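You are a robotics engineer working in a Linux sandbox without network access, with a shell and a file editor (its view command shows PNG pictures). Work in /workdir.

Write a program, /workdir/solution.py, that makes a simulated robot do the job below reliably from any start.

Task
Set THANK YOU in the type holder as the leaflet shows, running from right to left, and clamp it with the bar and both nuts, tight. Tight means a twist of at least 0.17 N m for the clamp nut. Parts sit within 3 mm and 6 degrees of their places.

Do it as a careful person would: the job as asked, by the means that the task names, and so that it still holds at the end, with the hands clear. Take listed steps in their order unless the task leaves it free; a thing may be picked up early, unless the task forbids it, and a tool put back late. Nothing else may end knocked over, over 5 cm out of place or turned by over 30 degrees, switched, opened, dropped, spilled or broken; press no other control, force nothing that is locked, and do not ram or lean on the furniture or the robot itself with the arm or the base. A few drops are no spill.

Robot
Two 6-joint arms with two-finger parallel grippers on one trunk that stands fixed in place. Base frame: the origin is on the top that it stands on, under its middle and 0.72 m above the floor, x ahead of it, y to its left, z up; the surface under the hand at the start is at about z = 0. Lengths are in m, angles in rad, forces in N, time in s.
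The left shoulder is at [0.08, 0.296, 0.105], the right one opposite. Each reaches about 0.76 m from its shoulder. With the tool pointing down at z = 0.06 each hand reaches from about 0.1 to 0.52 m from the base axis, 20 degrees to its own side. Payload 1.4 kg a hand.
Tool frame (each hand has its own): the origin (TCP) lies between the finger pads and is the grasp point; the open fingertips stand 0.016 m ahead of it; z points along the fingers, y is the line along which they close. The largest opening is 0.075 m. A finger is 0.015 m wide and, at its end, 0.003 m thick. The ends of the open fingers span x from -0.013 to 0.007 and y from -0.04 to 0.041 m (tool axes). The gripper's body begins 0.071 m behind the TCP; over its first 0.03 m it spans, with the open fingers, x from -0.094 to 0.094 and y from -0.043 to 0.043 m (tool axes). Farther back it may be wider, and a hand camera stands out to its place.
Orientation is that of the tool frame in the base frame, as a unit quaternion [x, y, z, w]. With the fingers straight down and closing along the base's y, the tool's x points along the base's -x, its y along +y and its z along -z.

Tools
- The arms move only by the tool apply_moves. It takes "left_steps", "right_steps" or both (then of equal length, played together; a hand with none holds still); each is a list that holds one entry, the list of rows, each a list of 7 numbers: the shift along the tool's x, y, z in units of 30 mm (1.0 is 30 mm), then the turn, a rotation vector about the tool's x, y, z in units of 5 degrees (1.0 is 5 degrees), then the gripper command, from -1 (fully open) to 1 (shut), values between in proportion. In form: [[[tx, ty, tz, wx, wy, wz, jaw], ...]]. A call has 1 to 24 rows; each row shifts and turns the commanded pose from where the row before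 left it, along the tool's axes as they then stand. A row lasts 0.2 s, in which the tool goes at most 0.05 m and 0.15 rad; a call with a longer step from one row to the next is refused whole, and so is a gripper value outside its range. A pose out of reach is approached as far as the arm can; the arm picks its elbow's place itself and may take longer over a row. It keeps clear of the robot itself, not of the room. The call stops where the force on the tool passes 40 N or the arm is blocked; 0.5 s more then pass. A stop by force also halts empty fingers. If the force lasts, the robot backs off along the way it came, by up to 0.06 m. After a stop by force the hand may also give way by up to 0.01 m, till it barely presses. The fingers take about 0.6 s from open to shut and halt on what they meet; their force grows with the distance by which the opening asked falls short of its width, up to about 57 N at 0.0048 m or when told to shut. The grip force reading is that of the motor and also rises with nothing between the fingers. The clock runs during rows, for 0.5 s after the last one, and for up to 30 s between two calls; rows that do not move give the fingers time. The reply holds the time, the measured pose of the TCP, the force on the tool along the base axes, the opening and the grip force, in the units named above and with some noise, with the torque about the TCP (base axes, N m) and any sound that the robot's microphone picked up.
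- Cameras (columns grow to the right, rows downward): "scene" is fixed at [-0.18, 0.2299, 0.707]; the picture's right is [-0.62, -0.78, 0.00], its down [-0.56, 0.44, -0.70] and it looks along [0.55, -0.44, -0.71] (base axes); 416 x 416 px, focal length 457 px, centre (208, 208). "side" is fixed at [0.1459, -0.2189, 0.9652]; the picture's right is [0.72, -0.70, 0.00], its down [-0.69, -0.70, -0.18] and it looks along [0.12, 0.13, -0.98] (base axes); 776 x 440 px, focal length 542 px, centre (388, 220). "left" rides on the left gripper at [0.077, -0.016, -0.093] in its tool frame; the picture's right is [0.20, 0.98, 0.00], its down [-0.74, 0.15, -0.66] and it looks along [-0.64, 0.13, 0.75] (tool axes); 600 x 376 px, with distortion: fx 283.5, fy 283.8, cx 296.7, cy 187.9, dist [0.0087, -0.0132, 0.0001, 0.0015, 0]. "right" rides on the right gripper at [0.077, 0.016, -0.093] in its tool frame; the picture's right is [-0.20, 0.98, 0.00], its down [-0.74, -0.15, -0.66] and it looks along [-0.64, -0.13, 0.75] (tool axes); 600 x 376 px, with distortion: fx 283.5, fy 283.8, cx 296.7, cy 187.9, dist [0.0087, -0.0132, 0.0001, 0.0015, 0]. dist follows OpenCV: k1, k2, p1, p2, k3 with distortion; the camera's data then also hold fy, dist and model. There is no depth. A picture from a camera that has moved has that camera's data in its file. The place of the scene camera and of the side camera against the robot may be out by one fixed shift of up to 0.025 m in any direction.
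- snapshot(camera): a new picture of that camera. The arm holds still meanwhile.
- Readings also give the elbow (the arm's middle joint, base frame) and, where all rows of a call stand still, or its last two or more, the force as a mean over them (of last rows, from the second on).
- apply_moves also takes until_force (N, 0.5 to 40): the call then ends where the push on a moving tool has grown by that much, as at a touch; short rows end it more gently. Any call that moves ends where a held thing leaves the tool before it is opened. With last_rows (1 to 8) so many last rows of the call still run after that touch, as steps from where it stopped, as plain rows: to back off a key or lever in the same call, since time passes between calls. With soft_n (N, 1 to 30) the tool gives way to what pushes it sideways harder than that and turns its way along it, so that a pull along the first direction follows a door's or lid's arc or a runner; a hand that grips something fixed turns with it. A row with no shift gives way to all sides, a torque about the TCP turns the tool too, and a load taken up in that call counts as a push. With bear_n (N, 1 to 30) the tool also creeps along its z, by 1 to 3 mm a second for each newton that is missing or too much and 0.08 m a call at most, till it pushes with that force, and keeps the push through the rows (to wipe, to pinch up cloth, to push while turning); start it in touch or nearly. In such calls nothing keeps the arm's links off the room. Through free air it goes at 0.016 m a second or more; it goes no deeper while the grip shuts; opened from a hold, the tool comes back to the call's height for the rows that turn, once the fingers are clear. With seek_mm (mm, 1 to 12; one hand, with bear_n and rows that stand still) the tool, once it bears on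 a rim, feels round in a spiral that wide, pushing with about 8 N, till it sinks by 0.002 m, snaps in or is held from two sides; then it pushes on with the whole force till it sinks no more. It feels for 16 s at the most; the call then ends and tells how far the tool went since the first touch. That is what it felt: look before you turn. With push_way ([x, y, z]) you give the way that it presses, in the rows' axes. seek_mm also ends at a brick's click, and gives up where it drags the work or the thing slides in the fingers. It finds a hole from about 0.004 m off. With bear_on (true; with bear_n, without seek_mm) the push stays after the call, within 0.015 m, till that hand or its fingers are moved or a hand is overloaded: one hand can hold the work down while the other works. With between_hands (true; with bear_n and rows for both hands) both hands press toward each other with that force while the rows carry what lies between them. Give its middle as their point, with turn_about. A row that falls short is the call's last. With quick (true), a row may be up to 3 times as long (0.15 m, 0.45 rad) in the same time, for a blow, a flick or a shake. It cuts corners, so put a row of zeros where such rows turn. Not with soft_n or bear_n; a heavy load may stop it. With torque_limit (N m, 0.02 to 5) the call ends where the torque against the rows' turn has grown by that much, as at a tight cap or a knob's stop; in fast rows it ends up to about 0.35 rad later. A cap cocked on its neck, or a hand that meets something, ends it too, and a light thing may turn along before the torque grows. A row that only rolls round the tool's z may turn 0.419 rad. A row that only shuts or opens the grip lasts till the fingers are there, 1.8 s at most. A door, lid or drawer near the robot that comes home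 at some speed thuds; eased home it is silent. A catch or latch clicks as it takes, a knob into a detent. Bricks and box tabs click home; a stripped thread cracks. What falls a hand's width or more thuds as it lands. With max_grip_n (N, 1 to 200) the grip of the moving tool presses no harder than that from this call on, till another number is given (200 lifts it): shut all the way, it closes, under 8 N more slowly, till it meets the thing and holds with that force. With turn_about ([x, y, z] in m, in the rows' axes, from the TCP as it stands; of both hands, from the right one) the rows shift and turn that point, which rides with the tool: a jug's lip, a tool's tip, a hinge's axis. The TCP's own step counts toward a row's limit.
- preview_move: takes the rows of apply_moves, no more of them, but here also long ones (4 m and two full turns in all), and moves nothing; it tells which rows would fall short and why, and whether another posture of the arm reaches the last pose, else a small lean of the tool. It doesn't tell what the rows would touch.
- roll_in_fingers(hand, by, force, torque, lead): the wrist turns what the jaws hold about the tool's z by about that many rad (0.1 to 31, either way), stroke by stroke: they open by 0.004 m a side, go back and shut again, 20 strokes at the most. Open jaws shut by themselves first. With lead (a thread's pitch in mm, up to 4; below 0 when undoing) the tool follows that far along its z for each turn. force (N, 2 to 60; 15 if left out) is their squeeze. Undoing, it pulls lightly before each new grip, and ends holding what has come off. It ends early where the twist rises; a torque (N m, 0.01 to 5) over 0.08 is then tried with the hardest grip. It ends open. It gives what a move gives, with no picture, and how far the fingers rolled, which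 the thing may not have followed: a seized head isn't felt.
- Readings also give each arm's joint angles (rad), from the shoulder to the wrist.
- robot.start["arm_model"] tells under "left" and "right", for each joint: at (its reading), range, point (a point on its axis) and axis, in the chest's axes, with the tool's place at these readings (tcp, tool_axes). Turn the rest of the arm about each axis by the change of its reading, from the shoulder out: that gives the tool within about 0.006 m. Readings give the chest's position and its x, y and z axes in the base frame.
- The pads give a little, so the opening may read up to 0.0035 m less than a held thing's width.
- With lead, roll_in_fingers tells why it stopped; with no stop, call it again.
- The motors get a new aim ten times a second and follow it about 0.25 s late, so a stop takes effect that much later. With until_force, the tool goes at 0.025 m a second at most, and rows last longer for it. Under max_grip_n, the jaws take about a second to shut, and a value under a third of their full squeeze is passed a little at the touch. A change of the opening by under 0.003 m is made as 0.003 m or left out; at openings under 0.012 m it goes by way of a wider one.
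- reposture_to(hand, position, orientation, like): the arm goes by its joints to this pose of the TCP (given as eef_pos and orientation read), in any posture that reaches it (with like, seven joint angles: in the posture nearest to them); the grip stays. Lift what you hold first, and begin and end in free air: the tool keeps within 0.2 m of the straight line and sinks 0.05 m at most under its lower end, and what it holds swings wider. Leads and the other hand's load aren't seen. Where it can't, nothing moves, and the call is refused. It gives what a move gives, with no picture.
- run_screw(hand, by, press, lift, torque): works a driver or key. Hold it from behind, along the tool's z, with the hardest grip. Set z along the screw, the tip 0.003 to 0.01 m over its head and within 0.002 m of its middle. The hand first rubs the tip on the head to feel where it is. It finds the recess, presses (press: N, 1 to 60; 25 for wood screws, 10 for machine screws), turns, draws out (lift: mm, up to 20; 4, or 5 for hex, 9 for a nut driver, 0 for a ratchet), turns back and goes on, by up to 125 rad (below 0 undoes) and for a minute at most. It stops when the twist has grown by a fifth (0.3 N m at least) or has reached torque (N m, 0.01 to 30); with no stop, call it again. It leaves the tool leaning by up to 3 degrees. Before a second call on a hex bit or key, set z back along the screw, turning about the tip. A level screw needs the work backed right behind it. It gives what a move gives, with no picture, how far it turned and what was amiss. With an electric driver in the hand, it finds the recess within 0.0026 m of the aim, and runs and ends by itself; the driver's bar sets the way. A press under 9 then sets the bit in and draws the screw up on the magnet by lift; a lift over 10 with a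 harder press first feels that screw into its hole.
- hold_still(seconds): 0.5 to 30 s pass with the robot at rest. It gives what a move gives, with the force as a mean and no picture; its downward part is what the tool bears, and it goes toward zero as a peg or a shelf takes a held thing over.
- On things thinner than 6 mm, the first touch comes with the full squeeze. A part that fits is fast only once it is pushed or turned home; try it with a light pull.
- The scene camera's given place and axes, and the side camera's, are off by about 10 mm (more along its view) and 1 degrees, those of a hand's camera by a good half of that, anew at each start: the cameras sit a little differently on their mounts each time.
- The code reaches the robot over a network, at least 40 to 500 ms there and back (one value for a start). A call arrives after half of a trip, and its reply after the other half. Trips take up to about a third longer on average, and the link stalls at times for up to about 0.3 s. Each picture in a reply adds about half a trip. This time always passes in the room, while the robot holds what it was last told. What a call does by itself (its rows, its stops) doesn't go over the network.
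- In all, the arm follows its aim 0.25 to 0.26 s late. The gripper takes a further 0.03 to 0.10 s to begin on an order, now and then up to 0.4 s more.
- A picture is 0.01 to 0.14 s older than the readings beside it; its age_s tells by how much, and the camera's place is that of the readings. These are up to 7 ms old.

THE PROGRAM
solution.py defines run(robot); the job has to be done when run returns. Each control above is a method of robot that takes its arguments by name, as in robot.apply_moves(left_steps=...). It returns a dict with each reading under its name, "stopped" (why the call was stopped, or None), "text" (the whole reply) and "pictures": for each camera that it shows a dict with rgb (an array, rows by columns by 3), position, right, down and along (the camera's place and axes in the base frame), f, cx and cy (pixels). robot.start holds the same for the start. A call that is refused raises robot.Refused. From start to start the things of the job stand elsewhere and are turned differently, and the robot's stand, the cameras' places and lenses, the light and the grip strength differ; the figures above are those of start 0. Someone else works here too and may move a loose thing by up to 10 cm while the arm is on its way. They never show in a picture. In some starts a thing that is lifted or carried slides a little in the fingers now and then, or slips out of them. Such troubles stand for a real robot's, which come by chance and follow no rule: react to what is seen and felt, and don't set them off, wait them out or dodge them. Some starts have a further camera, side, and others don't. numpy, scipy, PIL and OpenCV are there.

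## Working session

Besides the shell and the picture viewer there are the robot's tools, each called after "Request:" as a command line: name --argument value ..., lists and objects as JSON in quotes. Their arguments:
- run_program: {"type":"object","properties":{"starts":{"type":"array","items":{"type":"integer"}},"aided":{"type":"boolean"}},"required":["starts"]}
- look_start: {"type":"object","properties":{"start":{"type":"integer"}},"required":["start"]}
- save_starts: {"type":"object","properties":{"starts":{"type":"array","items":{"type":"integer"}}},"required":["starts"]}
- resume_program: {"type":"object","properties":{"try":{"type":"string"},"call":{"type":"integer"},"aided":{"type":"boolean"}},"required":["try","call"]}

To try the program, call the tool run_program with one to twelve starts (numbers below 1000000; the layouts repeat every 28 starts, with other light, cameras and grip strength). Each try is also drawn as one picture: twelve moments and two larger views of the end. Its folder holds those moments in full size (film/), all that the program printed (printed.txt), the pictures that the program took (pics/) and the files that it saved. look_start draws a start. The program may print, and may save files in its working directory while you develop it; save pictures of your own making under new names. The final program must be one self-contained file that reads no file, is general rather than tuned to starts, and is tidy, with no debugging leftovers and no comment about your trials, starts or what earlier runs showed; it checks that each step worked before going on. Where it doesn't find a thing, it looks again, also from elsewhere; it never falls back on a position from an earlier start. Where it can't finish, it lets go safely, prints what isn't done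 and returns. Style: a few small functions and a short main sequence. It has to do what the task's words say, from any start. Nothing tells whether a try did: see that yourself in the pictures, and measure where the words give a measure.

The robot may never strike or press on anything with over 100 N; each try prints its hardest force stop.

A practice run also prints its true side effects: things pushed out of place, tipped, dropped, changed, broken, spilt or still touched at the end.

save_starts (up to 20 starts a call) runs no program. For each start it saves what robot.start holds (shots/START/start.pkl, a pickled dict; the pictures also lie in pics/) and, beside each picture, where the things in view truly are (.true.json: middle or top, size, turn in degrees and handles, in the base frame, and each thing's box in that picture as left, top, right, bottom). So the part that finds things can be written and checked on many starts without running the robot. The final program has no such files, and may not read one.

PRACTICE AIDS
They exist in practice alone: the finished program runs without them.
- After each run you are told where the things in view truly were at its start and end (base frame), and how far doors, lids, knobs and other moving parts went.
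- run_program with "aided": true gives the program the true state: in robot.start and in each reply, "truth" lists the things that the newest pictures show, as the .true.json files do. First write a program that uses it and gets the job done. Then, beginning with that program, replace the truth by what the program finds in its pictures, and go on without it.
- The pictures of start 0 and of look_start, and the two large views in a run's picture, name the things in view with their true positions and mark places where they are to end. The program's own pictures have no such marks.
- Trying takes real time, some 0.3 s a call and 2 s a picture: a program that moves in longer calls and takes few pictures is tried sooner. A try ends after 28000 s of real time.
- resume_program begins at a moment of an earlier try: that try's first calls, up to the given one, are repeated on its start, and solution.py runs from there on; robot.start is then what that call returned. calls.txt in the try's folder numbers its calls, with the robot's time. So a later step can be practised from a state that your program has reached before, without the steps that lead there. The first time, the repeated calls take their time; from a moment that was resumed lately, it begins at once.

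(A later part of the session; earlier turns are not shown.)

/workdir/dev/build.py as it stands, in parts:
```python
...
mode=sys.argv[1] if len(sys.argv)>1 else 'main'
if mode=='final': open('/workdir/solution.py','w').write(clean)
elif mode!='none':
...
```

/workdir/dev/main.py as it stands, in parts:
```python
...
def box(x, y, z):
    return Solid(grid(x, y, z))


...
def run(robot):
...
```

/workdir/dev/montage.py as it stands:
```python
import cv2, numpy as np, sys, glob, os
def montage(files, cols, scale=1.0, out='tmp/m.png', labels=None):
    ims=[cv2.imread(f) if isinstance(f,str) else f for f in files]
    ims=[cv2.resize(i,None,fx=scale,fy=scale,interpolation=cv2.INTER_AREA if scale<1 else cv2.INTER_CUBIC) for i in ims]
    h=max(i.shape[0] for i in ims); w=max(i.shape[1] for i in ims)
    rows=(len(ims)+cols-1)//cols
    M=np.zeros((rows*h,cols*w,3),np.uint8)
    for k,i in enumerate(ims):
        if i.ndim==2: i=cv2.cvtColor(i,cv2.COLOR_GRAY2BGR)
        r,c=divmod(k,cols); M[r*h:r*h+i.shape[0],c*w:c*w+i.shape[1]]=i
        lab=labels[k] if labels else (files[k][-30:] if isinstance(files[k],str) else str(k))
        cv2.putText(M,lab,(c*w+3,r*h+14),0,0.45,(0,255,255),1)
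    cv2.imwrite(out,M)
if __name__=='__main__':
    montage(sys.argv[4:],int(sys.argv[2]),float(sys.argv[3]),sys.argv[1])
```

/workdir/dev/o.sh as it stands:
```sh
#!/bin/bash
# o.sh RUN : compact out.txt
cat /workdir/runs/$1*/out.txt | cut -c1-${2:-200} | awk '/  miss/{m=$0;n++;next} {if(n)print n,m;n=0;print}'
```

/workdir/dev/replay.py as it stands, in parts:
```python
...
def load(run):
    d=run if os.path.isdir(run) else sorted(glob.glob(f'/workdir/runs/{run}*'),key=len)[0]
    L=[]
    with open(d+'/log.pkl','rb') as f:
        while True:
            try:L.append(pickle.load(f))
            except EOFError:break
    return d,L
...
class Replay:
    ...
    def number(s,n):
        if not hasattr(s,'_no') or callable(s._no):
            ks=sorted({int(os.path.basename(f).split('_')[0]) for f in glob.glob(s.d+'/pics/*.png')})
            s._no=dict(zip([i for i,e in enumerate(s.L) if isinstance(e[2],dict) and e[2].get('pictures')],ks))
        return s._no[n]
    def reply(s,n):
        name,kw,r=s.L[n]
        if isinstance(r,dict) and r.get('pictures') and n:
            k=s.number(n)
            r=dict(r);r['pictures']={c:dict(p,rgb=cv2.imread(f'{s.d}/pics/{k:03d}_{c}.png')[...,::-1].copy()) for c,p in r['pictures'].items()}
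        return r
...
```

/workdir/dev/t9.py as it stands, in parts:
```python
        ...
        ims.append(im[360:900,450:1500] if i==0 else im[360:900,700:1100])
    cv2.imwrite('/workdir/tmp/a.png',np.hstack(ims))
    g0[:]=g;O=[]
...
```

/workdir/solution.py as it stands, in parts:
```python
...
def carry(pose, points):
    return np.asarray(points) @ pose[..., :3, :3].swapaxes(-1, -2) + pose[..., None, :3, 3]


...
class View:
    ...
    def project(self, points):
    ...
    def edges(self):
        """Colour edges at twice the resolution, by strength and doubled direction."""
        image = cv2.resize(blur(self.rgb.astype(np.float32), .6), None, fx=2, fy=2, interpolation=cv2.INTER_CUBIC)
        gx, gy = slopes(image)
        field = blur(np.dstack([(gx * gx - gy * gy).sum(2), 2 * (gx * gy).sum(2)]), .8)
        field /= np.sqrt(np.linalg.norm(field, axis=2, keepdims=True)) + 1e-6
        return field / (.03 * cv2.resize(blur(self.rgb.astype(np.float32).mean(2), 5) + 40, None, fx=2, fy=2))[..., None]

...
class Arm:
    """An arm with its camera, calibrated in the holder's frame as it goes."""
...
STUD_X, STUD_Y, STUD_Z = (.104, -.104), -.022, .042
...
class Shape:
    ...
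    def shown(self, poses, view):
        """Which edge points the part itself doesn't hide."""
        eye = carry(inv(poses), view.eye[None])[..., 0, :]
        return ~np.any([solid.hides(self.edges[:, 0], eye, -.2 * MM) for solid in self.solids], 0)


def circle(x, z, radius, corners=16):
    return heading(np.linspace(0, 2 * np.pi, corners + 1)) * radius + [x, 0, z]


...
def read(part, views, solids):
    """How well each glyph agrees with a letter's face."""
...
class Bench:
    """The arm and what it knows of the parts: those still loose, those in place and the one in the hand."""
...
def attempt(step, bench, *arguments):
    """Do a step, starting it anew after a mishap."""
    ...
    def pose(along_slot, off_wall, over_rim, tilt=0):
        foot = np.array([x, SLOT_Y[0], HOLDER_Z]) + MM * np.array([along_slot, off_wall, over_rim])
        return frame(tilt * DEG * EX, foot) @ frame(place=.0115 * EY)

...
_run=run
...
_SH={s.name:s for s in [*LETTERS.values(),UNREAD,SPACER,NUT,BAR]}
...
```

```bash
cd /workdir; cat > dev/pic.py <<'E'
import sys
from replay import *
from montage import montage
def pic(run,n,box=(130,90,430,376),scale=2):
    R=Replay(run);im=R.reply(n)['pictures']['right']['rgb'][...,::-1]
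    im=cv2.resize(im[box[1]:box[3],box[0]:box[2]],None,fx=scale,fy=scale,interpolation=cv2.INTER_CUBIC)
    im=(255*(im/255)**.7).astype(np.uint8);cv2.putText(im,f'{run[-2:]}:{n}',(5,20),0,.7,(0,255,255),2);return im
if __name__=='__main__':
    ims=[];box=(130,90,430,376);scale=1.7
    for a in sys.argv[1:]:
        if a=='full':box=(0,0,600,376);scale=1.25;continue
        if a=='zoom':box=(200,150,380,330);scale=2.8;continue
        if '_' in a:run=a;continue
        ims.append(pic(run,int(a),box,scale))
    c=2 if box[0]==0 else 3
    while len(ims)%c and len(ims)>c:ims.append(0*ims[0])
    cv2.imwrite('/workdir/tmp/a.png',np.vstack([np.hstack(ims[i:i+c]) for i in range(0,len(ims),c)]))
E
cd dev; python3 pic.py 031_start31 317 322 332 345; cd ..; for s in 36 56 41; do echo == $s; dev/o.sh 031_start$s 170 | grep -v '^\[[0-9]*\] examine' | grep -B16 -A3 -m1 'seat_type:'; done
```

```text
== 36
[360] CHECKPOINT 5 call 360 t 610.0
[370] plan K 0 0.00544383055411502 0.00544383055411502 tool z [ 0.  0. -1.] [-2.2  2.5 28.5]
[374] sight K [ 0.11  0.05 -0.05  0.22 -0.02  0.42] 53 0.76 0.88
1 [375]   miss [ 0.07 -0.31 -1.47 -0.31 -0.23  0.13]
[376] sight K [-0.    0.06  0.    0.13  0.   -0.22] 52 0.75 0.87
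1 [377]   miss [-0.15 -0.13  0.3   0.13  0.07 -0.04]
[381] hold K [-0.2   0.1  -0.09  0.45 -0.24  0.24] 45 46 0.75 0.017
[384] hold K [ 0.05 -0.02 -0.01  0.16  0.51  0.17] 42 43 0.72 0.017
1 [385]   miss [-0.91  0.6   0.1  -0.09  0.33  0.19]
[386] hold K [ 0.02  0.14 -0.07 -0.23 -0.24 -0.42] 43 43 0.73 0.017
[387]  step (-6, 3, -3.5, 12) [ 0.19 -0.14  0.76 -0.17  0.12 -0.21] [ 1.3 -0.3  3. ]
[388]  step (-6, -2, -3.5, 12) [-0.5   1.26  4.81  0.88  0.07  0.05] [4.1 4.3 1.2]
[389]  step (-6, -1.5, -4) [-0.3   0.27  4.32  0.25 -0.05  0.09] [-6.6 -3.4  0.4]
[390]  step (-6, -0.5, -8) [-0.29 -1.09  7.92  0.19 -0.05  0.1 ] [-2.2 -0.6  7.6]
[391]  step (3, 0, -8) [-6.75 -1.2   7.85  0.33  0.59  0.09] [-4.9  2.1  9.3]
[392]  step (0, 0, -9.5) [-3.67 -1.19  9.37  0.33  0.56  0.09] [-1.2  3.7 10.4]
[395] seat_type: stopped in row 4 (right hand): the held thing left the tool; the commanded pose is now the measured one
[406] plan K 0 0.7 0.7 tool z [ 0.  0. -1.] [-2.2  2.5 28.5]
[410] sight K [ -4.11   6.93   0.03  -0.02  -0.08 -19.94] 12 0.47 0.75
1 [411]   miss [ 0.56 -2.1  -0.89 -0.22  0.15 -0.  ]
== 56
[160] plan H 0 0.00689531826073488 0.00689531826073488 tool z [ 0.  0. -1.] [-1.1  2.5 28.5]
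[164] sight H [ 0.08  0.05  0.04  0.18 -0.09  0.24] 55 0.76 0.73
1 [165]   miss [-0.2  -0.49 -0.18 -0.15 -0.07 -0.29]
[166] sight H [ 0.05  0.09  0.05  0.22  0.04 -1.14] 49 0.71 0.71
1 [167]   miss [ 0.12 -0.28  0.7   0.21  0.16  0.14]
[171] hold H [ 0.53  0.16  0.04  0.53 -1.13  0.7 ] 40 42 0.69 0.0171
[174] hold H [-0.04 -0.09  0.22  0.36  0.88 -0.49] 43 46 0.72 0.0171
2 [176]   miss [ 0.57 -0.12 -0.17 -0.32 -0.29 -0.42]
[177] hold H [-0.21 -0.02  0.21 -0.09 -0.16 -0.32] 44 46 0.73 0.0171
[178]  step (-6, 3, -3.5, 12) [-0.32 -0.38  0.53 -0.13  0.26  0.15] [-0.1 -0.1  2.3]
[179]  step (-6, -2, -3.5, 12) [ 0.22  0.8   4.07  0.54 -0.12 -0.13] [4.9 3.7 1.1]
[180]  step (-6, -1.5, -4) [ 0.8   0.14  3.93  0.53 -0.3   0.11] [-4.9 -4.7  0.7]
[181]  step (-6, -0.5, -8) [ 0.03 -0.81  7.96  0.57 -0.24 -0.12] [-0.9 -3.   5.6]
[182]  step (3, 0, -8) [-6.66 -1.19  7.49  0.6   0.28  0.54] [-6.9  1.8  7.8]
[183]  step (0, 0, -9.5) [-3.53 -1.24  9.03  0.59  0.23  0.49] [-3.4 -0.1  7.9]
[187] sight H [ 8.44  0.1   0.07  0.11  0.22 -2.73] 5 0.39 0.65
[187] seat_type: the H is not where it was
[197] plan H 0 0.7 0.7 tool z [ 0.  0. -1.] [-1.1  2.5 28.5]
[201] sight H [ 8.8   0.17 -0.04  0.06 -0.14 -2.37] 5 0.39 0.66
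[201] seat_type: the H is not where it was
== 41
[78] plan spacer 0 1.0095930453680992 0.5010367698872514 tool z [ 0.04 -0.21 -0.98] [-3.59  2.5  28.74]
[82] sight spacer [-0.23 -0.08 -0.07  0.29 -0.34 -0.77] 29 0.76 0.69
1 [83]   miss [0.04 0.69 0.02 0.19 0.05 0.16]
[84] sight spacer [ 0.17  0.16 -0.07  0.21 -0.2   0.19] 27 0.74 0.76
2 [86]   miss [ 0.56  0.17 -0.47  0.12 -0.18  0.01]
[90] hold spacer [-0.21 -0.6  -0.12 -0.01 -0.49  0.2 ] 19 20 0.72 0.0168
[93] hold spacer [-0.22  0.02  0.02 -0.12 -0.65 -0.13] 19 20 0.73 0.0168
2 [95]   miss [-0.62  0.47 -0.12  0.34  0.3  -0.52]
[96] hold spacer [-0.09 -0.06 -0.    0.19 -0.09  0.67] 15 15 0.64 0.0168
[97]  step (-6, 3, -3.5, 12) [ 0.42  0.63  0.12 -0.14  0.19 -0.21] [ 1.5 -0.3  2.8]
[98]  step (-6, -2, -3.5, 12) [ 0.66  2.19  3.63  0.58 -0.32  0.24] [3.6 4.6 1.2]
[99]  step (-6, -1.5, -4) [ 1.55  3.57  4.    0.85 -0.45  0.17] [-4.1 -3.7  0.3]
[100]  step (-6, -0.5, -8) [ 1.06  2.84  8.11  0.99 -0.45 -0.1 ] [-0.4 -1.   7.3]
[101]  step (3, 0, -8) [-2.9   2.64  7.7   0.99 -0.57  0.32] [-5.   0.8  7.7]
[102]  step (0, 0, -9.5) [ 0.1   2.56  9.2   1.01 -0.57  0.21] [-2.5  1.   7.9]
[106] sight spacer [-8.21 -0.61  0.01 -0.03  0.01 11.69] 0 0.33 0.78
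[106] seat_type: the spacer is not where it was
[116] plan spacer 144 inf inf tool z [ 1.   -0.01 -0.  ] [-4.4  2.5 26.8]
[116] seat_type: there is no way to grip the spacer
[127] plan spacer 12 6.6262600720091775 0.8182514688107119 tool z [ 0.31 -0.02 -0.95] [ 3.71  2.5  29.41]
```

View /workdir/tmp/a.png

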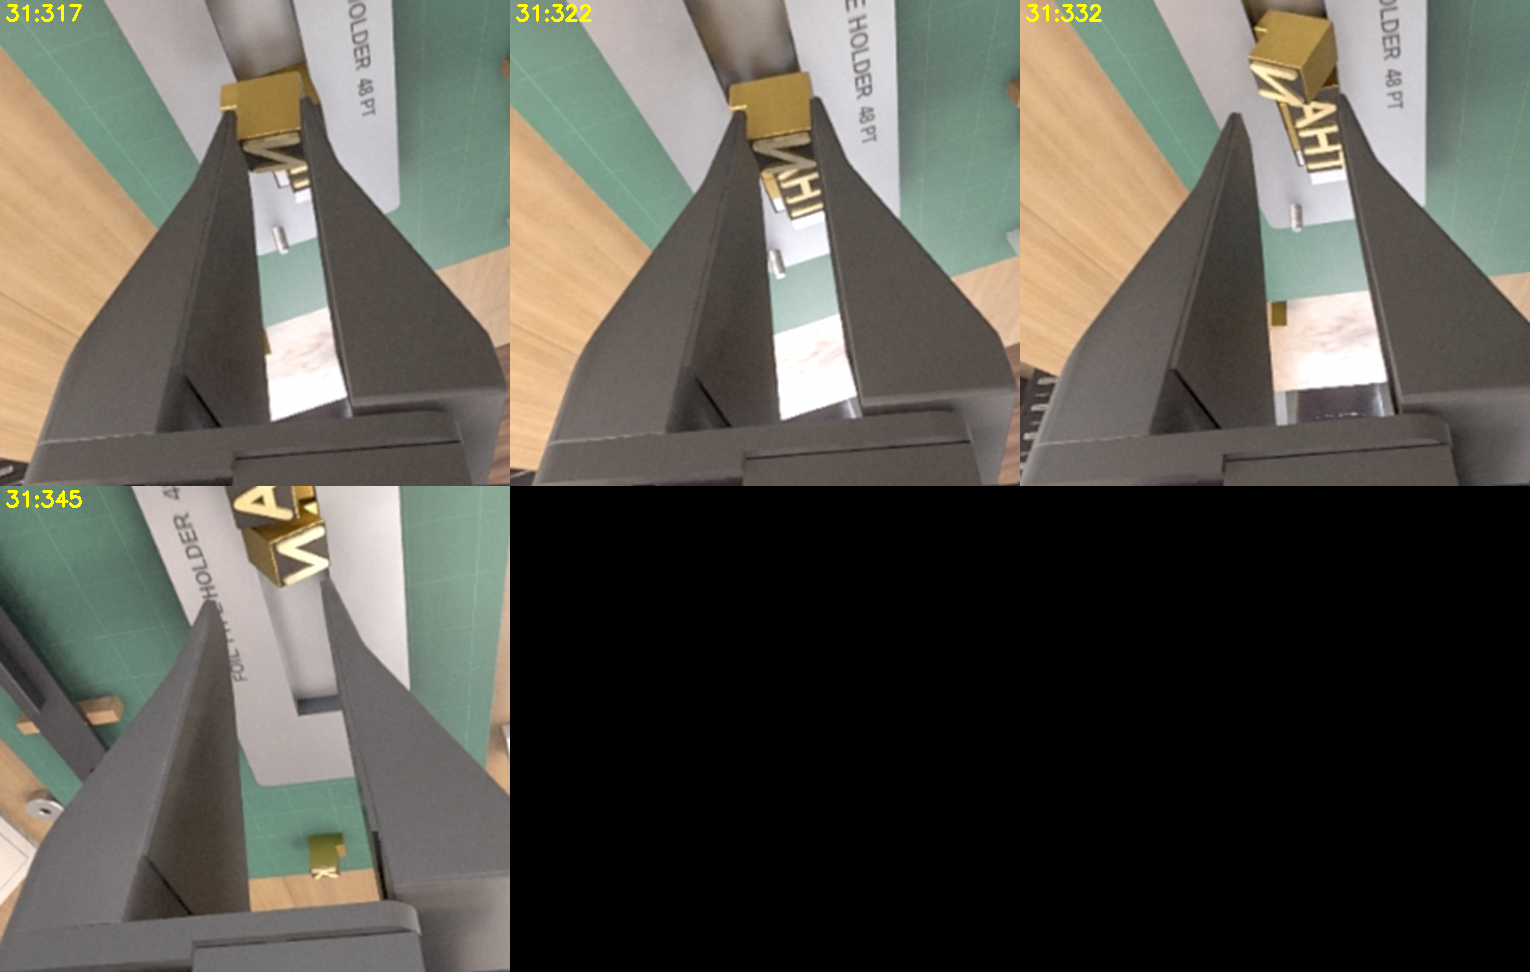

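```bash
cd /workdir; for s in 33 43 49; do echo == $s; dev/o.sh 031_start$s 150 | grep -E 'plan|seat_type|set_down|CHECK|Stopped|Error|line' ; done; grep -l 'left the tool' runs/031*/out.txt;  grep -h 'not in the hand' runs/031*/out.txt
```

```text
== 33
[65] CHECKPOINT 0 call 65 t 105.5
[74] plan spacer 0 0.9060155142489605 0.4901921326134408 tool z [ 0.11  0.17 -0.98] [-1.39  2.5  29.24]
[107] seat_type: the spacer is not where it was
[118] plan spacer 48 7.2379708176772315 0.3739740975522352 tool z [ 0.02 -0.04 -1.  ] [ 0.   14.95 18.21]
[130] set_down 5.355956988091661 [170.  10.   8.] [0. 0. 1.] [ 0.32  0.6  -0.74]
[146] plan spacer 48 12.830486452367888 0.37007963044109 tool z [ 0.06  0.17 -0.98] [-0.   -9.49  6.92]
[159] set_down 12.572318603878479 [165.    18.66  19.5 ] [ 0.5  -0.87  0.  ] [ 0.   -0.02 -1.  ]
[185] plan spacer 0 0.006498600014508852 0.006498600014508852 tool z [ 0.  0. -1.] [ 1.1  2.5 28.5]
[217] CHECKPOINT 1 call 217 t 418.1
[226] plan unread letter 48 11.065886383888381 1.376214813699375 tool z [ 0.32  0.01 -0.95] [-14.71   2.5   14.59]
[241] set_down 8.743513871008485 [164.7   19.18  15.2 ] [ 0.5  -0.87  0.  ] [ 0.15 -0.22 -0.96]
[439] seat_type: the T is not found
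[643] seat_type: the T is not found
[844] seat_type: the T is not found
[1042] seat_type: the T is not found
[1246] seat_type: the T is not found
[1247] Stopped, as the T is not found. Not done: the T at place 2 from the right, the H at place 3 from the right, the A at place 4 from the right, th
== 43
[67] CHECKPOINT 0 call 67 t 109.8
[76] plan spacer 0 1.4195547963283466 0.8015208075784515 tool z [-0.04  0.3  -0.95] [-3.71  2.5  29.41]
[103] CHECKPOINT 1 call 103 t 200.2
[182] plan unread letter 48 13.757374721950434 0.24537574801032833 tool z [ 0.11 -0.01 -0.99] [-16.33   2.5   16.05]
[203] set_down 13.449091334683045 [ 10.6 110.   15.2] [-1.  0.  0.] [-0.07 -0.01 -1.  ]
[458] plan unread letter 48 10.89589114927894 1.7754875907773155 tool z [ 0.5  -0.13 -0.85] [-0.   -9.95 18.21]
[476] set_down 9.035314021729679 [ -2.38 120.    10.59] [ 0.22 -0.    0.97] [ 0.64 -0.01 -0.77]
[497] plan unread letter 48 13.326555950890072 0.02361390348527147 tool z [ 0.    0.01 -1.  ] [16.4  2.5 16.8]
[517] set_down 13.351521038760682 [ 10.6 120.   15.2] [-1.  0.  0.] [ 0.02 -0.01 -1.  ]
[615] plan T 96 11.813137593869373 3.4394443601223084 tool z [ 0.4  -0.17 -0.9 ] [ -0.   -10.79  21.26]
[633] set_down 8.082828824707182 [168.81  -2.07  10.59] [0.11 0.19 0.97] [ 0.32  0.55 -0.78]
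[650] plan T 0 1.3145724082801507 0.6965384195302557 tool z [ 0.26 -0.16 -0.95] [-7.01  2.5  28.91]
[678] CHECKPOINT 2 call 678 t 1282.8
[688] plan H 0 0.8335002981591881 0.41767691652366956 tool z [ 0.21  0.   -0.98] [-4.69  2.5  28.74]
[724] CHECKPOINT 3 call 724 t 1358.0
[733] plan A 0 0.6014766925356891 0.3924197660003823 tool z [ 0.1  -0.01 -0.99] [-5.65  2.5  28.43]
[761] CHECKPOINT 4 call 761 t 1416.2
[771] plan N 0 0.19270954247904312 0.0040603398859061345 tool z [ 0. -0. -1.] [-3.3  2.5 28.5]
[798] CHECKPOINT 5 call 798 t 1479.2
[808] plan K 0 2.611621931130096 0.499912916502057 tool z [-0.21  0.01 -0.98] [-1.91  2.5  29.24]
[822] set_down 0.5153178868292425 [  0. 110.   8.] [0. 0. 1.] [ 0.22 -0.13 -0.97]
[921] plan unread letter 48 8.567091295308936 1.0619107429692372 tool z [ 0.04  0.18 -0.98] [-13.82   0.42  11.5 ]
[933] set_down 10.047897558825495 [170.   10.6  15.2] [-0. -1.  0.] [ 0.12 -0.01 -0.99]
[949] plan unread letter 48 3.142683333224888 1.8044221205071715 tool z [-0.01  0.74 -0.68] [-12.43   2.5   27.42]
[966] set_down 5.483929644295426 [170.   0.   8.] [0. 0. 1.] [-0.33  0.57 -0.75]
[983] plan unread letter 48 6.906461642155933 1.5682004294382164 tool z [-0.35  0.65 -0.68] [12.43  2.5  25.72]
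[998] set_down 5.30264909937704 [170.   0.   8.] [0. 0. 1.] [ 0.    0.65 -0.76]
[1014] plan K 0 0.007933596901800843 0.007933596901800843 tool z [ 0.  0. -1.] [-2.2  2.5 28.5]
[1044] CHECKPOINT 6 call 1044 t 1932.1
[1055] plan spacer 36 inf inf tool z [-0.    0.01 -1.  ] [-4.4  2.5 26.8]
[1055] seat_type: there is no way to grip the spacer
[1066] plan spacer 0 2.3251867671721547 0.9444737783064858 tool z [ 0.07  0.2  -0.98] [-1.91  2.5  29.24]
[1097] CHECKPOINT 7 call 1097 t 2044.2
[1106] plan Y 0 1.0486321273732586 0.6328087457377399 tool z [ 0.01  0.21 -0.98] [-5.79  2.5  28.74]
[1137] CHECKPOINT 8 call 1137 t 2113.3
[1147] plan O 0 0.002467705989080705 0.002467705989080705 tool z [ 0.  0. -1.] [-1.1  2.5 28.5]
[1173] CHECKPOINT 9 call 1173 t 2169.9
[1183] plan U 0 0.006574898979844717 0.006574898979844717 tool z [ 0. -0. -1.] [-1.1  2.5 28.5]
[1219] CHECKPOINT 10 call 1219 t 2244.4
[1230] plan spacer 36 inf inf tool z [-0.    0.01 -1.  ] [-4.4  2.5 26.8]
[1230] seat_type: there is no way to grip the spacer
[1241] plan spacer 36 inf inf tool z [-0.01  0.01 -1.  ] [-4.4  2.5 26.8]
[1241] seat_type: there is no way to grip the spacer
[1253] plan spacer 36 inf inf tool z [-0.  0. -1.] [-4.4  2.5 26.8]
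[1253] seat_type: there is no way to grip the spacer
  File "solution.py", line 1722, in run
  File "solution.py", line 1688, in run
  File "solution.py", line 1502, in attempt
  File "solution.py", line 1521, in seat_type
  File "solution.py", line 1464, in fetch
  File "solution.py", line 1326, in find
  File "solution.py", line 1308, in inspect
  File "solution.py", line 1282, in scan
  File "solution.py", line 1045, in suspects
  File "solution.py", line 1011, in mosaic
TypeError: 'int' object is not subscriptable
== 49
[64] CHECKPOINT 0 call 64 t 99.9
[74] plan spacer 0 0.18428689548996915 0.18428689548996915 tool z [-0. -0. -1.] [ 1.1  2.5 28.5]
[101] seat_type: the spacer is not where it was
[112] plan spacer 48 6.969588688209466 0.10559196808446994 tool z [ 0.02 -0.05 -1.  ] [ 0.   14.95 18.21]
[129] set_down 5.2796058942997215 [170.  20.   8.] [0. 0. 1.] [ 0.55 -0.32 -0.77]
[150] plan spacer 144 inf inf tool z [-0.17  0.09  0.98] [-4.4  2.5 26.8]
[150] seat_type: there is no way to grip the spacer
[161] plan spacer 0 3.017572970135255 1.6793117574175387 tool z [-0.14  0.66 -0.74] [-9.13  2.5  28.42]
[195] CHECKPOINT 1 call 195 t 387.2
[205] plan T 0 1.7722596495139538 0.9673086505621519 tool z [-0.09  0.18 -0.98] [-0.81  2.5  29.24]
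[232] CHECKPOINT 2 call 232 t 448.3
[242] plan H 0 0.008143654305911515 0.008143654305911515 tool z [ 0.  0. -1.] [-1.1  2.5 28.5]
[268] CHECKPOINT 3 call 268 t 506.2
[277] plan A 0 0.6058267291889645 0.39676980265365763 tool z [ 0.1   0.01 -0.99] [-5.65  2.5  28.43]
[307] CHECKPOINT 4 call 307 t 566.4
[317] plan N 0 1.0158190973193073 0.5999957156837876 tool z [ 0.21  0.   -0.98] [-6.89  2.5  28.74]
[347] CHECKPOINT 5 call 347 t 634.2
[356] plan K 0 0.0038363446079385075 0.0038363446079385075 tool z [-0.  0. -1.] [-2.2  2.5 28.5]
[388] CHECKPOINT 6 call 388 t 697.6
[398] plan spacer 48 10.674717244452554 1.350860494974971 tool z [-0.    0.01 -1.  ] [-15.3   2.5  20.5]
[415] set_down 9.40809511785415 [-170.   30.   13.] [-0. -1.  0.] [ 0.    0.04 -1.  ]
[432] plan spacer 48 5.588615937808003 4.250354725090286 tool z [-0.01  0.74 -0.67] [-12.43   2.5   27.42]
[448] set_down 6.478350767114688 [-167.75   20.      9.12] [-0.22  0.    0.97] [-0.39 -0.05 -0.92]
[463] plan spacer 0 0.20943794076016892 0.20943794076016892 tool z [-0.    0.01 -1.  ] [-3.3  2.5 28.5]
[494] CHECKPOINT 7 call 494 t 887.0
[503] plan Y 0 1.9623319409216553 1.1488586547700548 tool z [ 0.41  0.   -0.91] [-8.18  2.5  29.46]
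[531] CHECKPOINT 8 call 531 t 944.2
[541] plan O 0 0.4268047769662696 0.2177478504309628 tool z [-0.11  0.01 -0.99] [ 0.15  2.5  28.93]
[566] CHECKPOINT 9 call 566 t 997.6
[576] plan U 0 0.006569410185800516 0.006569410185800516 tool z [-0.  0. -1.] [-1.1  2.5 28.5]
[607] CHECKPOINT 10 call 607 t 1062.5
[808] seat_type: the spacer is not found
[1010] seat_type: the spacer is not found
[1086] plan spacer 12 4.432921847237161 0.24542184723716118 tool z [ 0.11 -0.05 -0.99] [ 1.1  2.5 26.8]
[1115] seat_type: the spacer does not sit in the slot
[1126] plan spacer 0 0.8890298547011165 0.8890298547011165 tool z [-0. -0. -1.] [-3.3  2.5 28.5]
[1138] set_down 0.6368103128478484 [  0. 120.   8.] [0. 0. 1.] [ 0.32 -0.   -0.95]
[1303] plan spacer 144 inf inf tool z [0.01 0.19 0.98] [-4.4  2.5 26.8]
[1303] seat_type: there is no way to grip the spacer
[1314] plan spacer 144 inf inf tool z [0.01 0.19 0.98] [-4.4  2.5 26.8]
[1314] seat_type: there is no way to grip the spacer
[1315] Stopped, as there is no way to grip the spacer. Not done: the spacer at place 11 from the right, the bar, the right nut, the left nut.
runs/031_start36/out.txt
```

```bash
cd /workdir; w(){ dev/o.sh 031_start$1 150 | awk -v a=$2 -v b=$3 '{match($0,/\[[0-9]+\]/);n=substr($0,RSTART+1,RLENGTH-2)+0; if(n>=a&&n<=b)print}'; }; w 43 800 850; echo; w 43 921 1014; echo; w 49 112 150; echo;  w 49 1080 1160
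```

```text
[808] examine True K K [-219.98   17.58   19.03] 0 137 0.72 3
[808] plan K 0 2.611621931130096 0.499912916502057 tool z [-0.21  0.01 -0.98] [-1.91  2.5  29.24]
[812] sight K [ 0.05  0.03 -0.04  0.18  0.25 -0.14] 44 0.68 0.81
1 [813]   miss [-0.84  0.43 -0.38 -0.25 -0.03  0.12]
[814] sight K [-0.01  0.02  0.    0.16  0.3   0.1 ] 47 0.69 0.8
1 [815]   miss [-0.64 -0.54  0.59  0.12  0.03  0.32]
[819] hold K [ 0.56  0.71 -0.19 -0.29  2.89  0.12] 44 47 0.72 0.017
[822] set_down 0.5153178868292425 [  0. 110.   8.] [0. 0. 1.] [ 0.22 -0.13 -0.97]
[823] hold K [ 0.5   0.21 -1.12 -0.79  2.87  0.23] 30 40 0.7 0.017
5 [828]   miss [-2.71 -8.03 16.13 -0.73 -0.04 -0.15]
[843] examine False K spacer [ -9.98 101.38  17.93] 179 1 0.36 3
[843] examine True None unread letter [-44.58  84.96  14.6 ] 90 67 0.72 3

[921] examine True unread letter unread letter [-44.7   84.94  14.74] 90 58 0.66 3
[921] plan unread letter 48 8.567091295308936 1.0619107429692372 tool z [ 0.04  0.18 -0.98] [-13.82   0.42  11.5 ]
[924] sight unread letter [ 0.27  0.83 -0.03  0.12 -0.26 -3.11] 13 0.53 0.61
1 [925]   miss [ 0.2  -0.18  1.79  0.02 -0.09 -0.08]
[926] sight unread letter [-0.24 -0.05  0.04  0.07 -0.2   0.52] 12 0.5 0.6
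1 [927]   miss [ 0.64 -0.73  0.09 -0.37  0.09 -0.54]
[931] hold unread letter [ 0.86 -0.34 -3.26 -0.63 -2.89 -0.16] 15 20 0.65 0.0223
[933] set_down 10.047897558825495 [170.   10.6  15.2] [-0. -1.  0.] [ 0.12 -0.01 -0.99]
[934] hold unread letter [ 0.16 -0.07  0.38  0.32 12.18  0.61] 13 18 0.63 0.0223
1 [935]   miss [-1.29 -0.66 -0.53  0.09  0.33 -0.24]
[949] examine True unread letter unread letter [171.84   0.22  14.66] 89 69 0.71 3
[949] plan unread letter 48 3.142683333224888 1.8044221205071715 tool z [-0.01  0.74 -0.68] [-12.43   2.5   27.42]
[952] sight unread letter [ 1.07  6.18 -0.71  2.98  0.02  1.15] 31 0.72 0.48
1 [953]   miss [-0.8  -1.63 -0.76 -0.5   0.23 -0.04]
[954] sight unread letter [-0.32  1.93  0.36 -1.01  0.21 -0.06] 21 0.64 0.37
5 [959]   miss [-0.3   0.18 -0.55 -0.13  0.29 -0.11]
[963] hold unread letter [-4.59  0.29  3.3  -0.4   1.18  0.49] 13 18 0.78 0.017
[966] set_down 5.483929644295426 [170.   0.   8.] [0. 0. 1.] [-0.33  0.57 -0.75]
[967] hold unread letter [ 1.71 -0.17 -1.35  0.74  0.24 -0.71] 5 12 0.62 0.017
3 [970]   miss [-0.51 -0.59 -2.27 -0.67 -0.23  0.11]
[983] examine False unread letter spacer [175.74  -7.96  18.06] 176 -1 0.34 3
[983] examine True None unread letter [179.19 -15.55  14.73] 89 63 0.73 3
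[983] plan unread letter 48 6.906461642155933 1.5682004294382164 tool z [-0.35  0.65 -0.68] [12.43  2.5  25.72]
[986] sight unread letter [-0.76  2.33 -0.37  0.45  0.4   1.06] 28 0.72 0.5
1 [987]   miss [-0.26 -0.68 -2.09 -0.21  0.47 -0.08]
[988] sight unread letter [-1.34  2.78  0.36  0.54  0.72  0.27] 33 0.81 0.38
3 [991]   miss [ 0.06 -0.08 -0.27  0.1  -0.27  0.13]
[995] hold unread letter [-0.37  0.57  0.07  0.41  1.32  0.22] 24 26 0.81 0.0218
[998] set_down 5.30264909937704 [170.   0.   8.] [0. 0. 1.] [ 0.    0.65 -0.76]
[999] hold unread letter [-0.61  0.11 -0.28  0.   -0.49 -0.08] 19 21 0.71 0.0218
1 [1000]   miss [-1.03 -1.12 -1.   -0.47  0.09  0.14]
[1014] examine True unread letter K [174.09  -0.25  18.99] 0 134 0.72 3
[1014] plan K 0 0.007933596901800843 0.007933596901800843 tool z [ 0.  0. -1.] [-2.2  2.5 28.5]

[112] examine True spacer spacer [65.13 -1.37 33.04] 59 27 0.7 3
[112] plan spacer 48 6.969588688209466 0.10559196808446994 tool z [ 0.02 -0.05 -1.  ] [ 0.   14.95 18.21]
[115] sight spacer [ 0.04 -0.07  0.03 -0.11 -0.2  -2.55] 15 0.7 0.72
1 [116]   miss [-0.1   0.66 -0.06  0.29  0.21  0.38]
[117] sight spacer [0.18 0.08 0.04 0.   0.09 3.45] 12 0.68 0.68
5 [122]   miss [-0.01 -0.14 -0.21  0.02  0.1  -0.02]
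[126] hold spacer [ -0.36   0.16   0.12  -0.3  -16.23   0.5 ] 3 8 0.58 0.0092
[129] set_down 5.2796058942997215 [170.  20.   8.] [0. 0. 1.] [ 0.55 -0.32 -0.77]
[130] hold spacer [ 2.41 -0.02 -0.24  0.29 11.52  0.05] 3 10 0.66 0.0091
5 [135]   miss [-5.68 -0.02  2.23  0.05  1.41  0.09]
[150] examine False spacer spacer [160.05  21.23  19.96] 2 11 0.41 3
[150] examine True None spacer [155.33  23.82  19.59] 169 38 0.57 3
[150] plan spacer 144 inf inf tool z [-0.17  0.09  0.98] [-4.4  2.5 26.8]
[150] seat_type: there is no way to grip the spacer

[1086] examine True spacer spacer [156.6   23.2   18.96] 7 36 0.53 3
[1086] plan spacer 12 4.432921847237161 0.24542184723716118 tool z [ 0.11 -0.05 -0.99] [ 1.1  2.5 26.8]
[1090] sight spacer [-0.11  1.17  0.06 -0.13 -0.27 10.87] 18 0.6 0.77
3 [1093]   miss [-0.34 -0.3  -2.34 -0.52 -0.46  0.16]
[1094] sight spacer [-0.1   0.26  0.1  -0.01 -0.14  3.35] 12 0.5 0.71
1 [1095]   miss [-0.07 -0.51  0.04 -0.04 -0.04 -0.2 ]
[1099] hold spacer [-3.69 -0.57  1.2   1.32  5.26 -0.67] -4 16 0.64 0.0188
[1102] hold spacer [ 0.27  0.52  0.09 -0.25  0.15  0.27] 8 8 0.49 0.0188
1 [1103]   miss [-0.38 -0.28 -0.59  0.13  0.29  0.01]
[1104] hold spacer [0.05 0.03 0.02 0.17 0.12 0.41] 11 12 0.55 0.0188
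[1106]  step (1, 3, -3.5, 12) [-0.97  0.77  1.56  0.3   0.35  0.2 ] [ 0.7 -0.2  3.9]
[1107]  step (1, -2, -3.5, 12) [0.03 1.11 5.45 1.01 0.   0.08] [4.5 3.8 1. ]
[1108]  step (1, -1.5, -4) [ 0.38 -0.27  1.37  0.37 -0.25  0.49] [-3.4 -4.9 -1.4]
[1109]  step (1, -0.5, -8) [-0.02 -1.13  5.54  0.4  -0.11  0.44] [ 0.3 -1.3  5.7]
[1110]  step (3, 0, -8) [-0.67 -1.37  5.27  0.31  0.47 -0.23] [-2.5 -0.7  5.8]
[1111]  step (0, 0, -9.5) [ 1.52 -1.44  6.75  0.31  0.44 -0.07] [ 0.7 -3.4  8.1]
[1115] sight spacer [ 9.13 -0.41  0.01 -0.04  0.02  3.01] 8 0.56 0.66
[1115] seat_type: the spacer does not sit in the slot
[1126] plan spacer 0 0.8890298547011165 0.8890298547011165 tool z [-0. -0. -1.] [-3.3  2.5 28.5]
[1129] sight spacer [-0.27  0.37 -0.03  0.05  0.01  2.55] 10 0.72 0.7
1 [1130]   miss [-0.76  0.75 -0.45 -0.21  0.11 -0.07]
[1131] sight spacer [ 4.71 -0.02 -0.02 -0.02 -0.02 -5.77] 10 0.68 0.72
1 [1132]   miss [ 0.61  0.1   0.08  0.01  0.14 -0.  ]
[1136] hold spacer [ -6.28  -0.1   -0.27   0.42 -18.61   0.46] 2 6 0.46 0.0192
[1138] set_down 0.6368103128478484 [  0. 120.   8.] [0. 0. 1.] [ 0.32 -0.   -0.95]
[1139] hold spacer [-4.78 -0.44 -0.93 -0.22 15.23  0.03] -2 7 0.5 0.0192
5 [1144]   miss [ 3.83  0.29  9.72  0.79 -1.29  0.13]
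[1159] examine False spacer spacer [ -8.46 123.23  20.23] 175 13 0.42 3
```

```bash
cd /workdir; cat > dev/again.py <<'E'
"""upto(run,n): replay a run's own program from the checkpoint before call n; gives module, bench, {call: view}"""
import re,types,contextlib,io
from replay import *
from montage import montage
def upto(run,n,first=None,quiet=True):
    R=Replay(run);M=types.ModuleType('sol');sys.modules['sol']=M
    exec(compile(open(R.d+'/solution.py').read(),'solution.py','exec'),M.__dict__);cv2.setNumThreads(1)
    cps=[(int(t),int(c)) for t,c in re.findall(r'CHECKPOINT (\d+) call (\d+)',open(R.d+'/out.txt').read()) if int(c)<=(first or n)]
    R.L=R.L[:n+1] if R.number(0) is not None else 0
    V={};M.notes=[];loc=M.Arm.locate
    def locate(s,v):
        v.call=R.n;V[R.n]=v;return loc(s,v)
    M.Arm.locate=locate;M.checkpoint=lambda *a:None
    class U(pickle.Unpickler):
        def persistent_load(s,k): return R if k=='robot' else M._SH.get(k) or M.__dict__[k]
    box=[];B=M.Bench.__init__
    M.Bench.__init__=lambda s,a:(B(s,a),box.append(s))[0]
    with contextlib.suppress(End),contextlib.redirect_stdout(io.StringIO() if quiet else sys.stdout):
        if not cps: M._run(R)
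        else:
            t,R.n=cps[-1];box.append(U(open(f'{R.d}/state_{t}.pkl','rb')).load())
            steps=[(M.seat_type,i) for i in range(11)]+[(M.lay_bar,),(M.clamp,M.STUD_X[0]),(M.clamp,M.STUD_X[1])]
            with contextlib.suppress(M.Trouble):
                for s in steps[t:]: M.attempt(s[0],box[0],*s[1:])
    return M,box[0] if box else None,V
def crop(M,v,p,r=.03,models=(),size=380):
    u=v.project(p);k=r*v.focal[0]/np.linalg.norm(v.eye-p);sc=size/2/k
    A=np.array([[sc,0,size/2-u[0]*sc],[0,sc,size/2-u[1]*sc]]);im=cv2.warpAffine(v.rgb[...,::-1].copy(),A,(size,size),flags=cv2.INTER_CUBIC)
    im=(255*(im/255)**.7).astype(np.uint8)
    for P in models:
        if hasattr(P,'shape') and hasattr(P,'pose'):P=M.carry(P.pose,P.shape.edges[P.shape.shown(P.pose,v),0])
        for w in (v.project(P)-u)*sc+size/2:
            if abs(w).max()<2000:cv2.circle(im,tuple((w*16).astype(int)),14,(0,0,255),-1,cv2.LINE_AA,4)
    cv2.putText(im,str(getattr(v,'call','')),(5,20),0,.6,(0,255,255),2)
    return im
def show(ims,c=4):
    ims=list(ims)
    while len(ims)%c and len(ims)>c:ims.append(0*ims[0])
    cv2.imwrite('/workdir/tmp/a.png',np.vstack([np.hstack(ims[i:i+c]) for i in range(0,len(ims),c)]))
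def tell(bench):
    for p in bench.loose: print(p.shape.name,p.middle*1000,round(np.degrees(np.arccos(min(1,p.pose[2,2])))),round(p.score),round(p.support,2))
E
cd dev; cat > /tmp/q.py <<'E'
from again import *
M,b,V=upto('031_start49',150)
tell(b);print(list(V))
p=b.loose[0]
p=[q for q in b.loose if q.shape.name=='spacer' and q.pose[2,2]<-.9][0]
show([crop(M,V[k],p.middle,.04,[]) for k in list(V)[-4:]]+[crop(M,V[k],p.middle,.04,[p]) for k in list(V)[-4:]])
E
OMP_NUM_THREADS=1 python3 -c "exec(open('/tmp/q.py').read())"; python3 truth.py | grep -A16 -E '^(start )?(15|21)\b' | cut -c1-420 | head -12
```

```text
nut [-183.74  186.55    3.98] 0 53 0.68
Y [220.14 -42.65  18.91] 0 131 0.76
N [170.14  77.48  19.06] 0 154 0.72
bar [  0.05 119.76  24.33] 0 588 0.83
H [-169.94   17.43   19.13] 0 162 0.74
A [170.15 -42.58  18.91] 0 173 0.76
O [-170.08  -42.6    18.98] 0 177 0.75
spacer [279.25 178.17  10.02] 0 88 0.77
T [246.92  58.72  18.96] 0 151 0.76
nut [198.14 176.22   9.44] 28 47 0.72
spacer [-116.48  -97.08    4.75] 90 87 0.72
K [-219.94   17.38   18.85] 0 83 0.71
U [-169.83   77.49   18.94] 0 105 0.74
spacer [155.33  23.82  19.59] 169 38 0.57
[67, 70, 74, 78, 80, 85, 88, 91, 101, 105, 108, 112, 115, 117, 126, 130, 143, 146, 150]
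15 [0.276, -0.219] -45.0 B [-0. 45.] -45.0 16 _(-105,-124,114,off) _(-272,201,-112,off) _(247,157,99) bar(-7,110,-11) nut(-182,136,0) nut(167,126,-78) a(165,-67,-8) h(-170,17,0) k(-220,18,0) n(196,59,-123) o(-170,-42,0) t(286,31,-95,T90,off) u(-154,91,-120) y(235,-56,85)
16 [0.311, -0.113] -45.0 B [ 0. 45.] -45.0 16 _(-107,-200,-67,off) _(-226,197,-140,off) _(260,79,167) bar(0,120,0) nut(-182,136,0) nut(134,131,159) a(170,-42,0) h(-170,17,0) k(-220,18,0) n(194,63,54) o(-170,-42,0) t(282,28,69,T32,off) u(-170,78,0) y(244,-66,18)
17 [0.295, -0.095] -45.0 B [ 0. 45.] -45.0 16 _(-220,-43,0) _(-220,77,0) _(250,97,-67) bar(-21,194,-2,off) nut(-182,137,0) nut(182,138,0) a(159,-26,97) h(-170,17,0) k(-220,18,0) n(203,59,20) o(-149,-59,-110) t(301,93,142,off) u(-114,87,92) y(220,-42,0)
18 [0.311, -0.113] -45.0 B [ 0. 45.] -45.0 16 _(-109,-190,167,off) _(-220,77,0) _(239,143,-36) bar(0,120,0) nut(-208,184,-1,off) nut(113,187,117,off) a(221,-21,0) h(-170,17,0) k(-220,18,0) n(203,66,0) o(-144,-26,6) t(244,29,36) u(-144,103,-45) y(262,-47,-135)
19 [0.311, -0.113] -45.0 B [ 0. 45.] -45.0 16 _(-161,-160,169,off) _(-220,77,0) _(251,165,105) bar(45,158,17,T13,off) nut(-160,132,19) nut(149,142,-110) a(170,-42,0) h(-150,1,-63) k(-220,18,0) n(99,75,-49) o(-143,-69,-67) t(227,59,-81) u(-151,90,-45) y(221,-42,0)
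20 [0.311, -0.113] -45.0 B [ 0. 45.] -45.0 16 _(-151,-91,-7,T27,off) _(-220,77,0) _(225,136,-180) bar(29,166,-15,T19,off) nut(-182,136,0) nut(154,141,64) a(170,-42,0) h(-170,17,0) k(-220,18,0) n(111,70,113) o(-170,-42,0) t(251,30,-49) u(-170,78,0) y(221,-42,0)
21 [0.311, -0.113] -45.0 B [ 0. 45.] -45.0 16 _(-117,-97,-116,T90,off) _(-220,77,0) _(280,178,103,off) bar(0,120,0) nut(-184,187,135,off) nut(198,177,78,T29,off) a(170,-42,0) h(-170,17,0) k(-220,18,0) n(170,77,0) o(-170,-42,0) t(247,59,-61) u(-170,78,0) y(221,-42,0)
22 [0.311, -0.113] -45.0 B [ 0. 45.] -45.0 16 _(-218,-88,-17,T35,off) _(-220,77,0) _(259,21,-108) bar(-16,147,-12,T3) nut(-182,136,0) nut(213,185,179,off) a(170,-42,0) h(-144,-2,172) k(-220,18,0) n(182,33,-86) o(-170,-42,0) t(220,18,0) u(-170,78,0) y(241,-63,-144)
23 [0.311, -0.113] -45.0 B [ 0. 45.] -45.0 16 _(-141,-91,-154,T37,off) _(-220,77,0) _(250,23,-1) bar(0,120,0) nut(-198,190,177,off) nut(169,189,-58,off) a(155,-18,-103) h(-170,17,0) k(-220,18,0) n(185,54,-142) o(-170,-42,0) t(220,18,0) u(-120,81,91) y(224,-56,-115)
24 [0.311, -0.113] -45.0 B [ 0. 45.] -45.0 16 _(-124,-120,-172,off) _(-220,77,0) _(263,134,-166) bar(0,120,0) nut(-182,188,-77,off) nut(107,143,98) a(153,-38,25) h(-170,17,0) k(-220,18,0) n(200,59,51) o(-170,-42,0) t(220,18,0) u(-134,66,-105) y(267,-37,169)
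25 [0.311, -0.101] -46.0 B [-0. 45.] -46.0 16 _(-130,-218,114,off) _(-221,75,0) _(286,142,23,off) bar(0,120,0) nut(-183,135,0) nut(177,129,52) a(170,-42,0) h(-166,5,82) k(-220,15,0) n(181,58,-138) o(-142,-65,-108) t(284,-36,66,off) u(-110,81,96) y(220,-41,0)
26 [0.311, -0.113] -45.0 B [ 0. 45.] -45.0 16 _(-180,-135,39,off) _(-238,194,68,off) _(231,152,52) bar(16,177,0,T29,off) nut(-160,130,-118) nut(117,116,0) a(185,-23,90) h(-151,2,-92) k(-220,18,0) n(133,71,-117) o(-170,-42,0) t(281,-8,79,T31,off) u(-152,88,-75) y(240,-54,-177)
```

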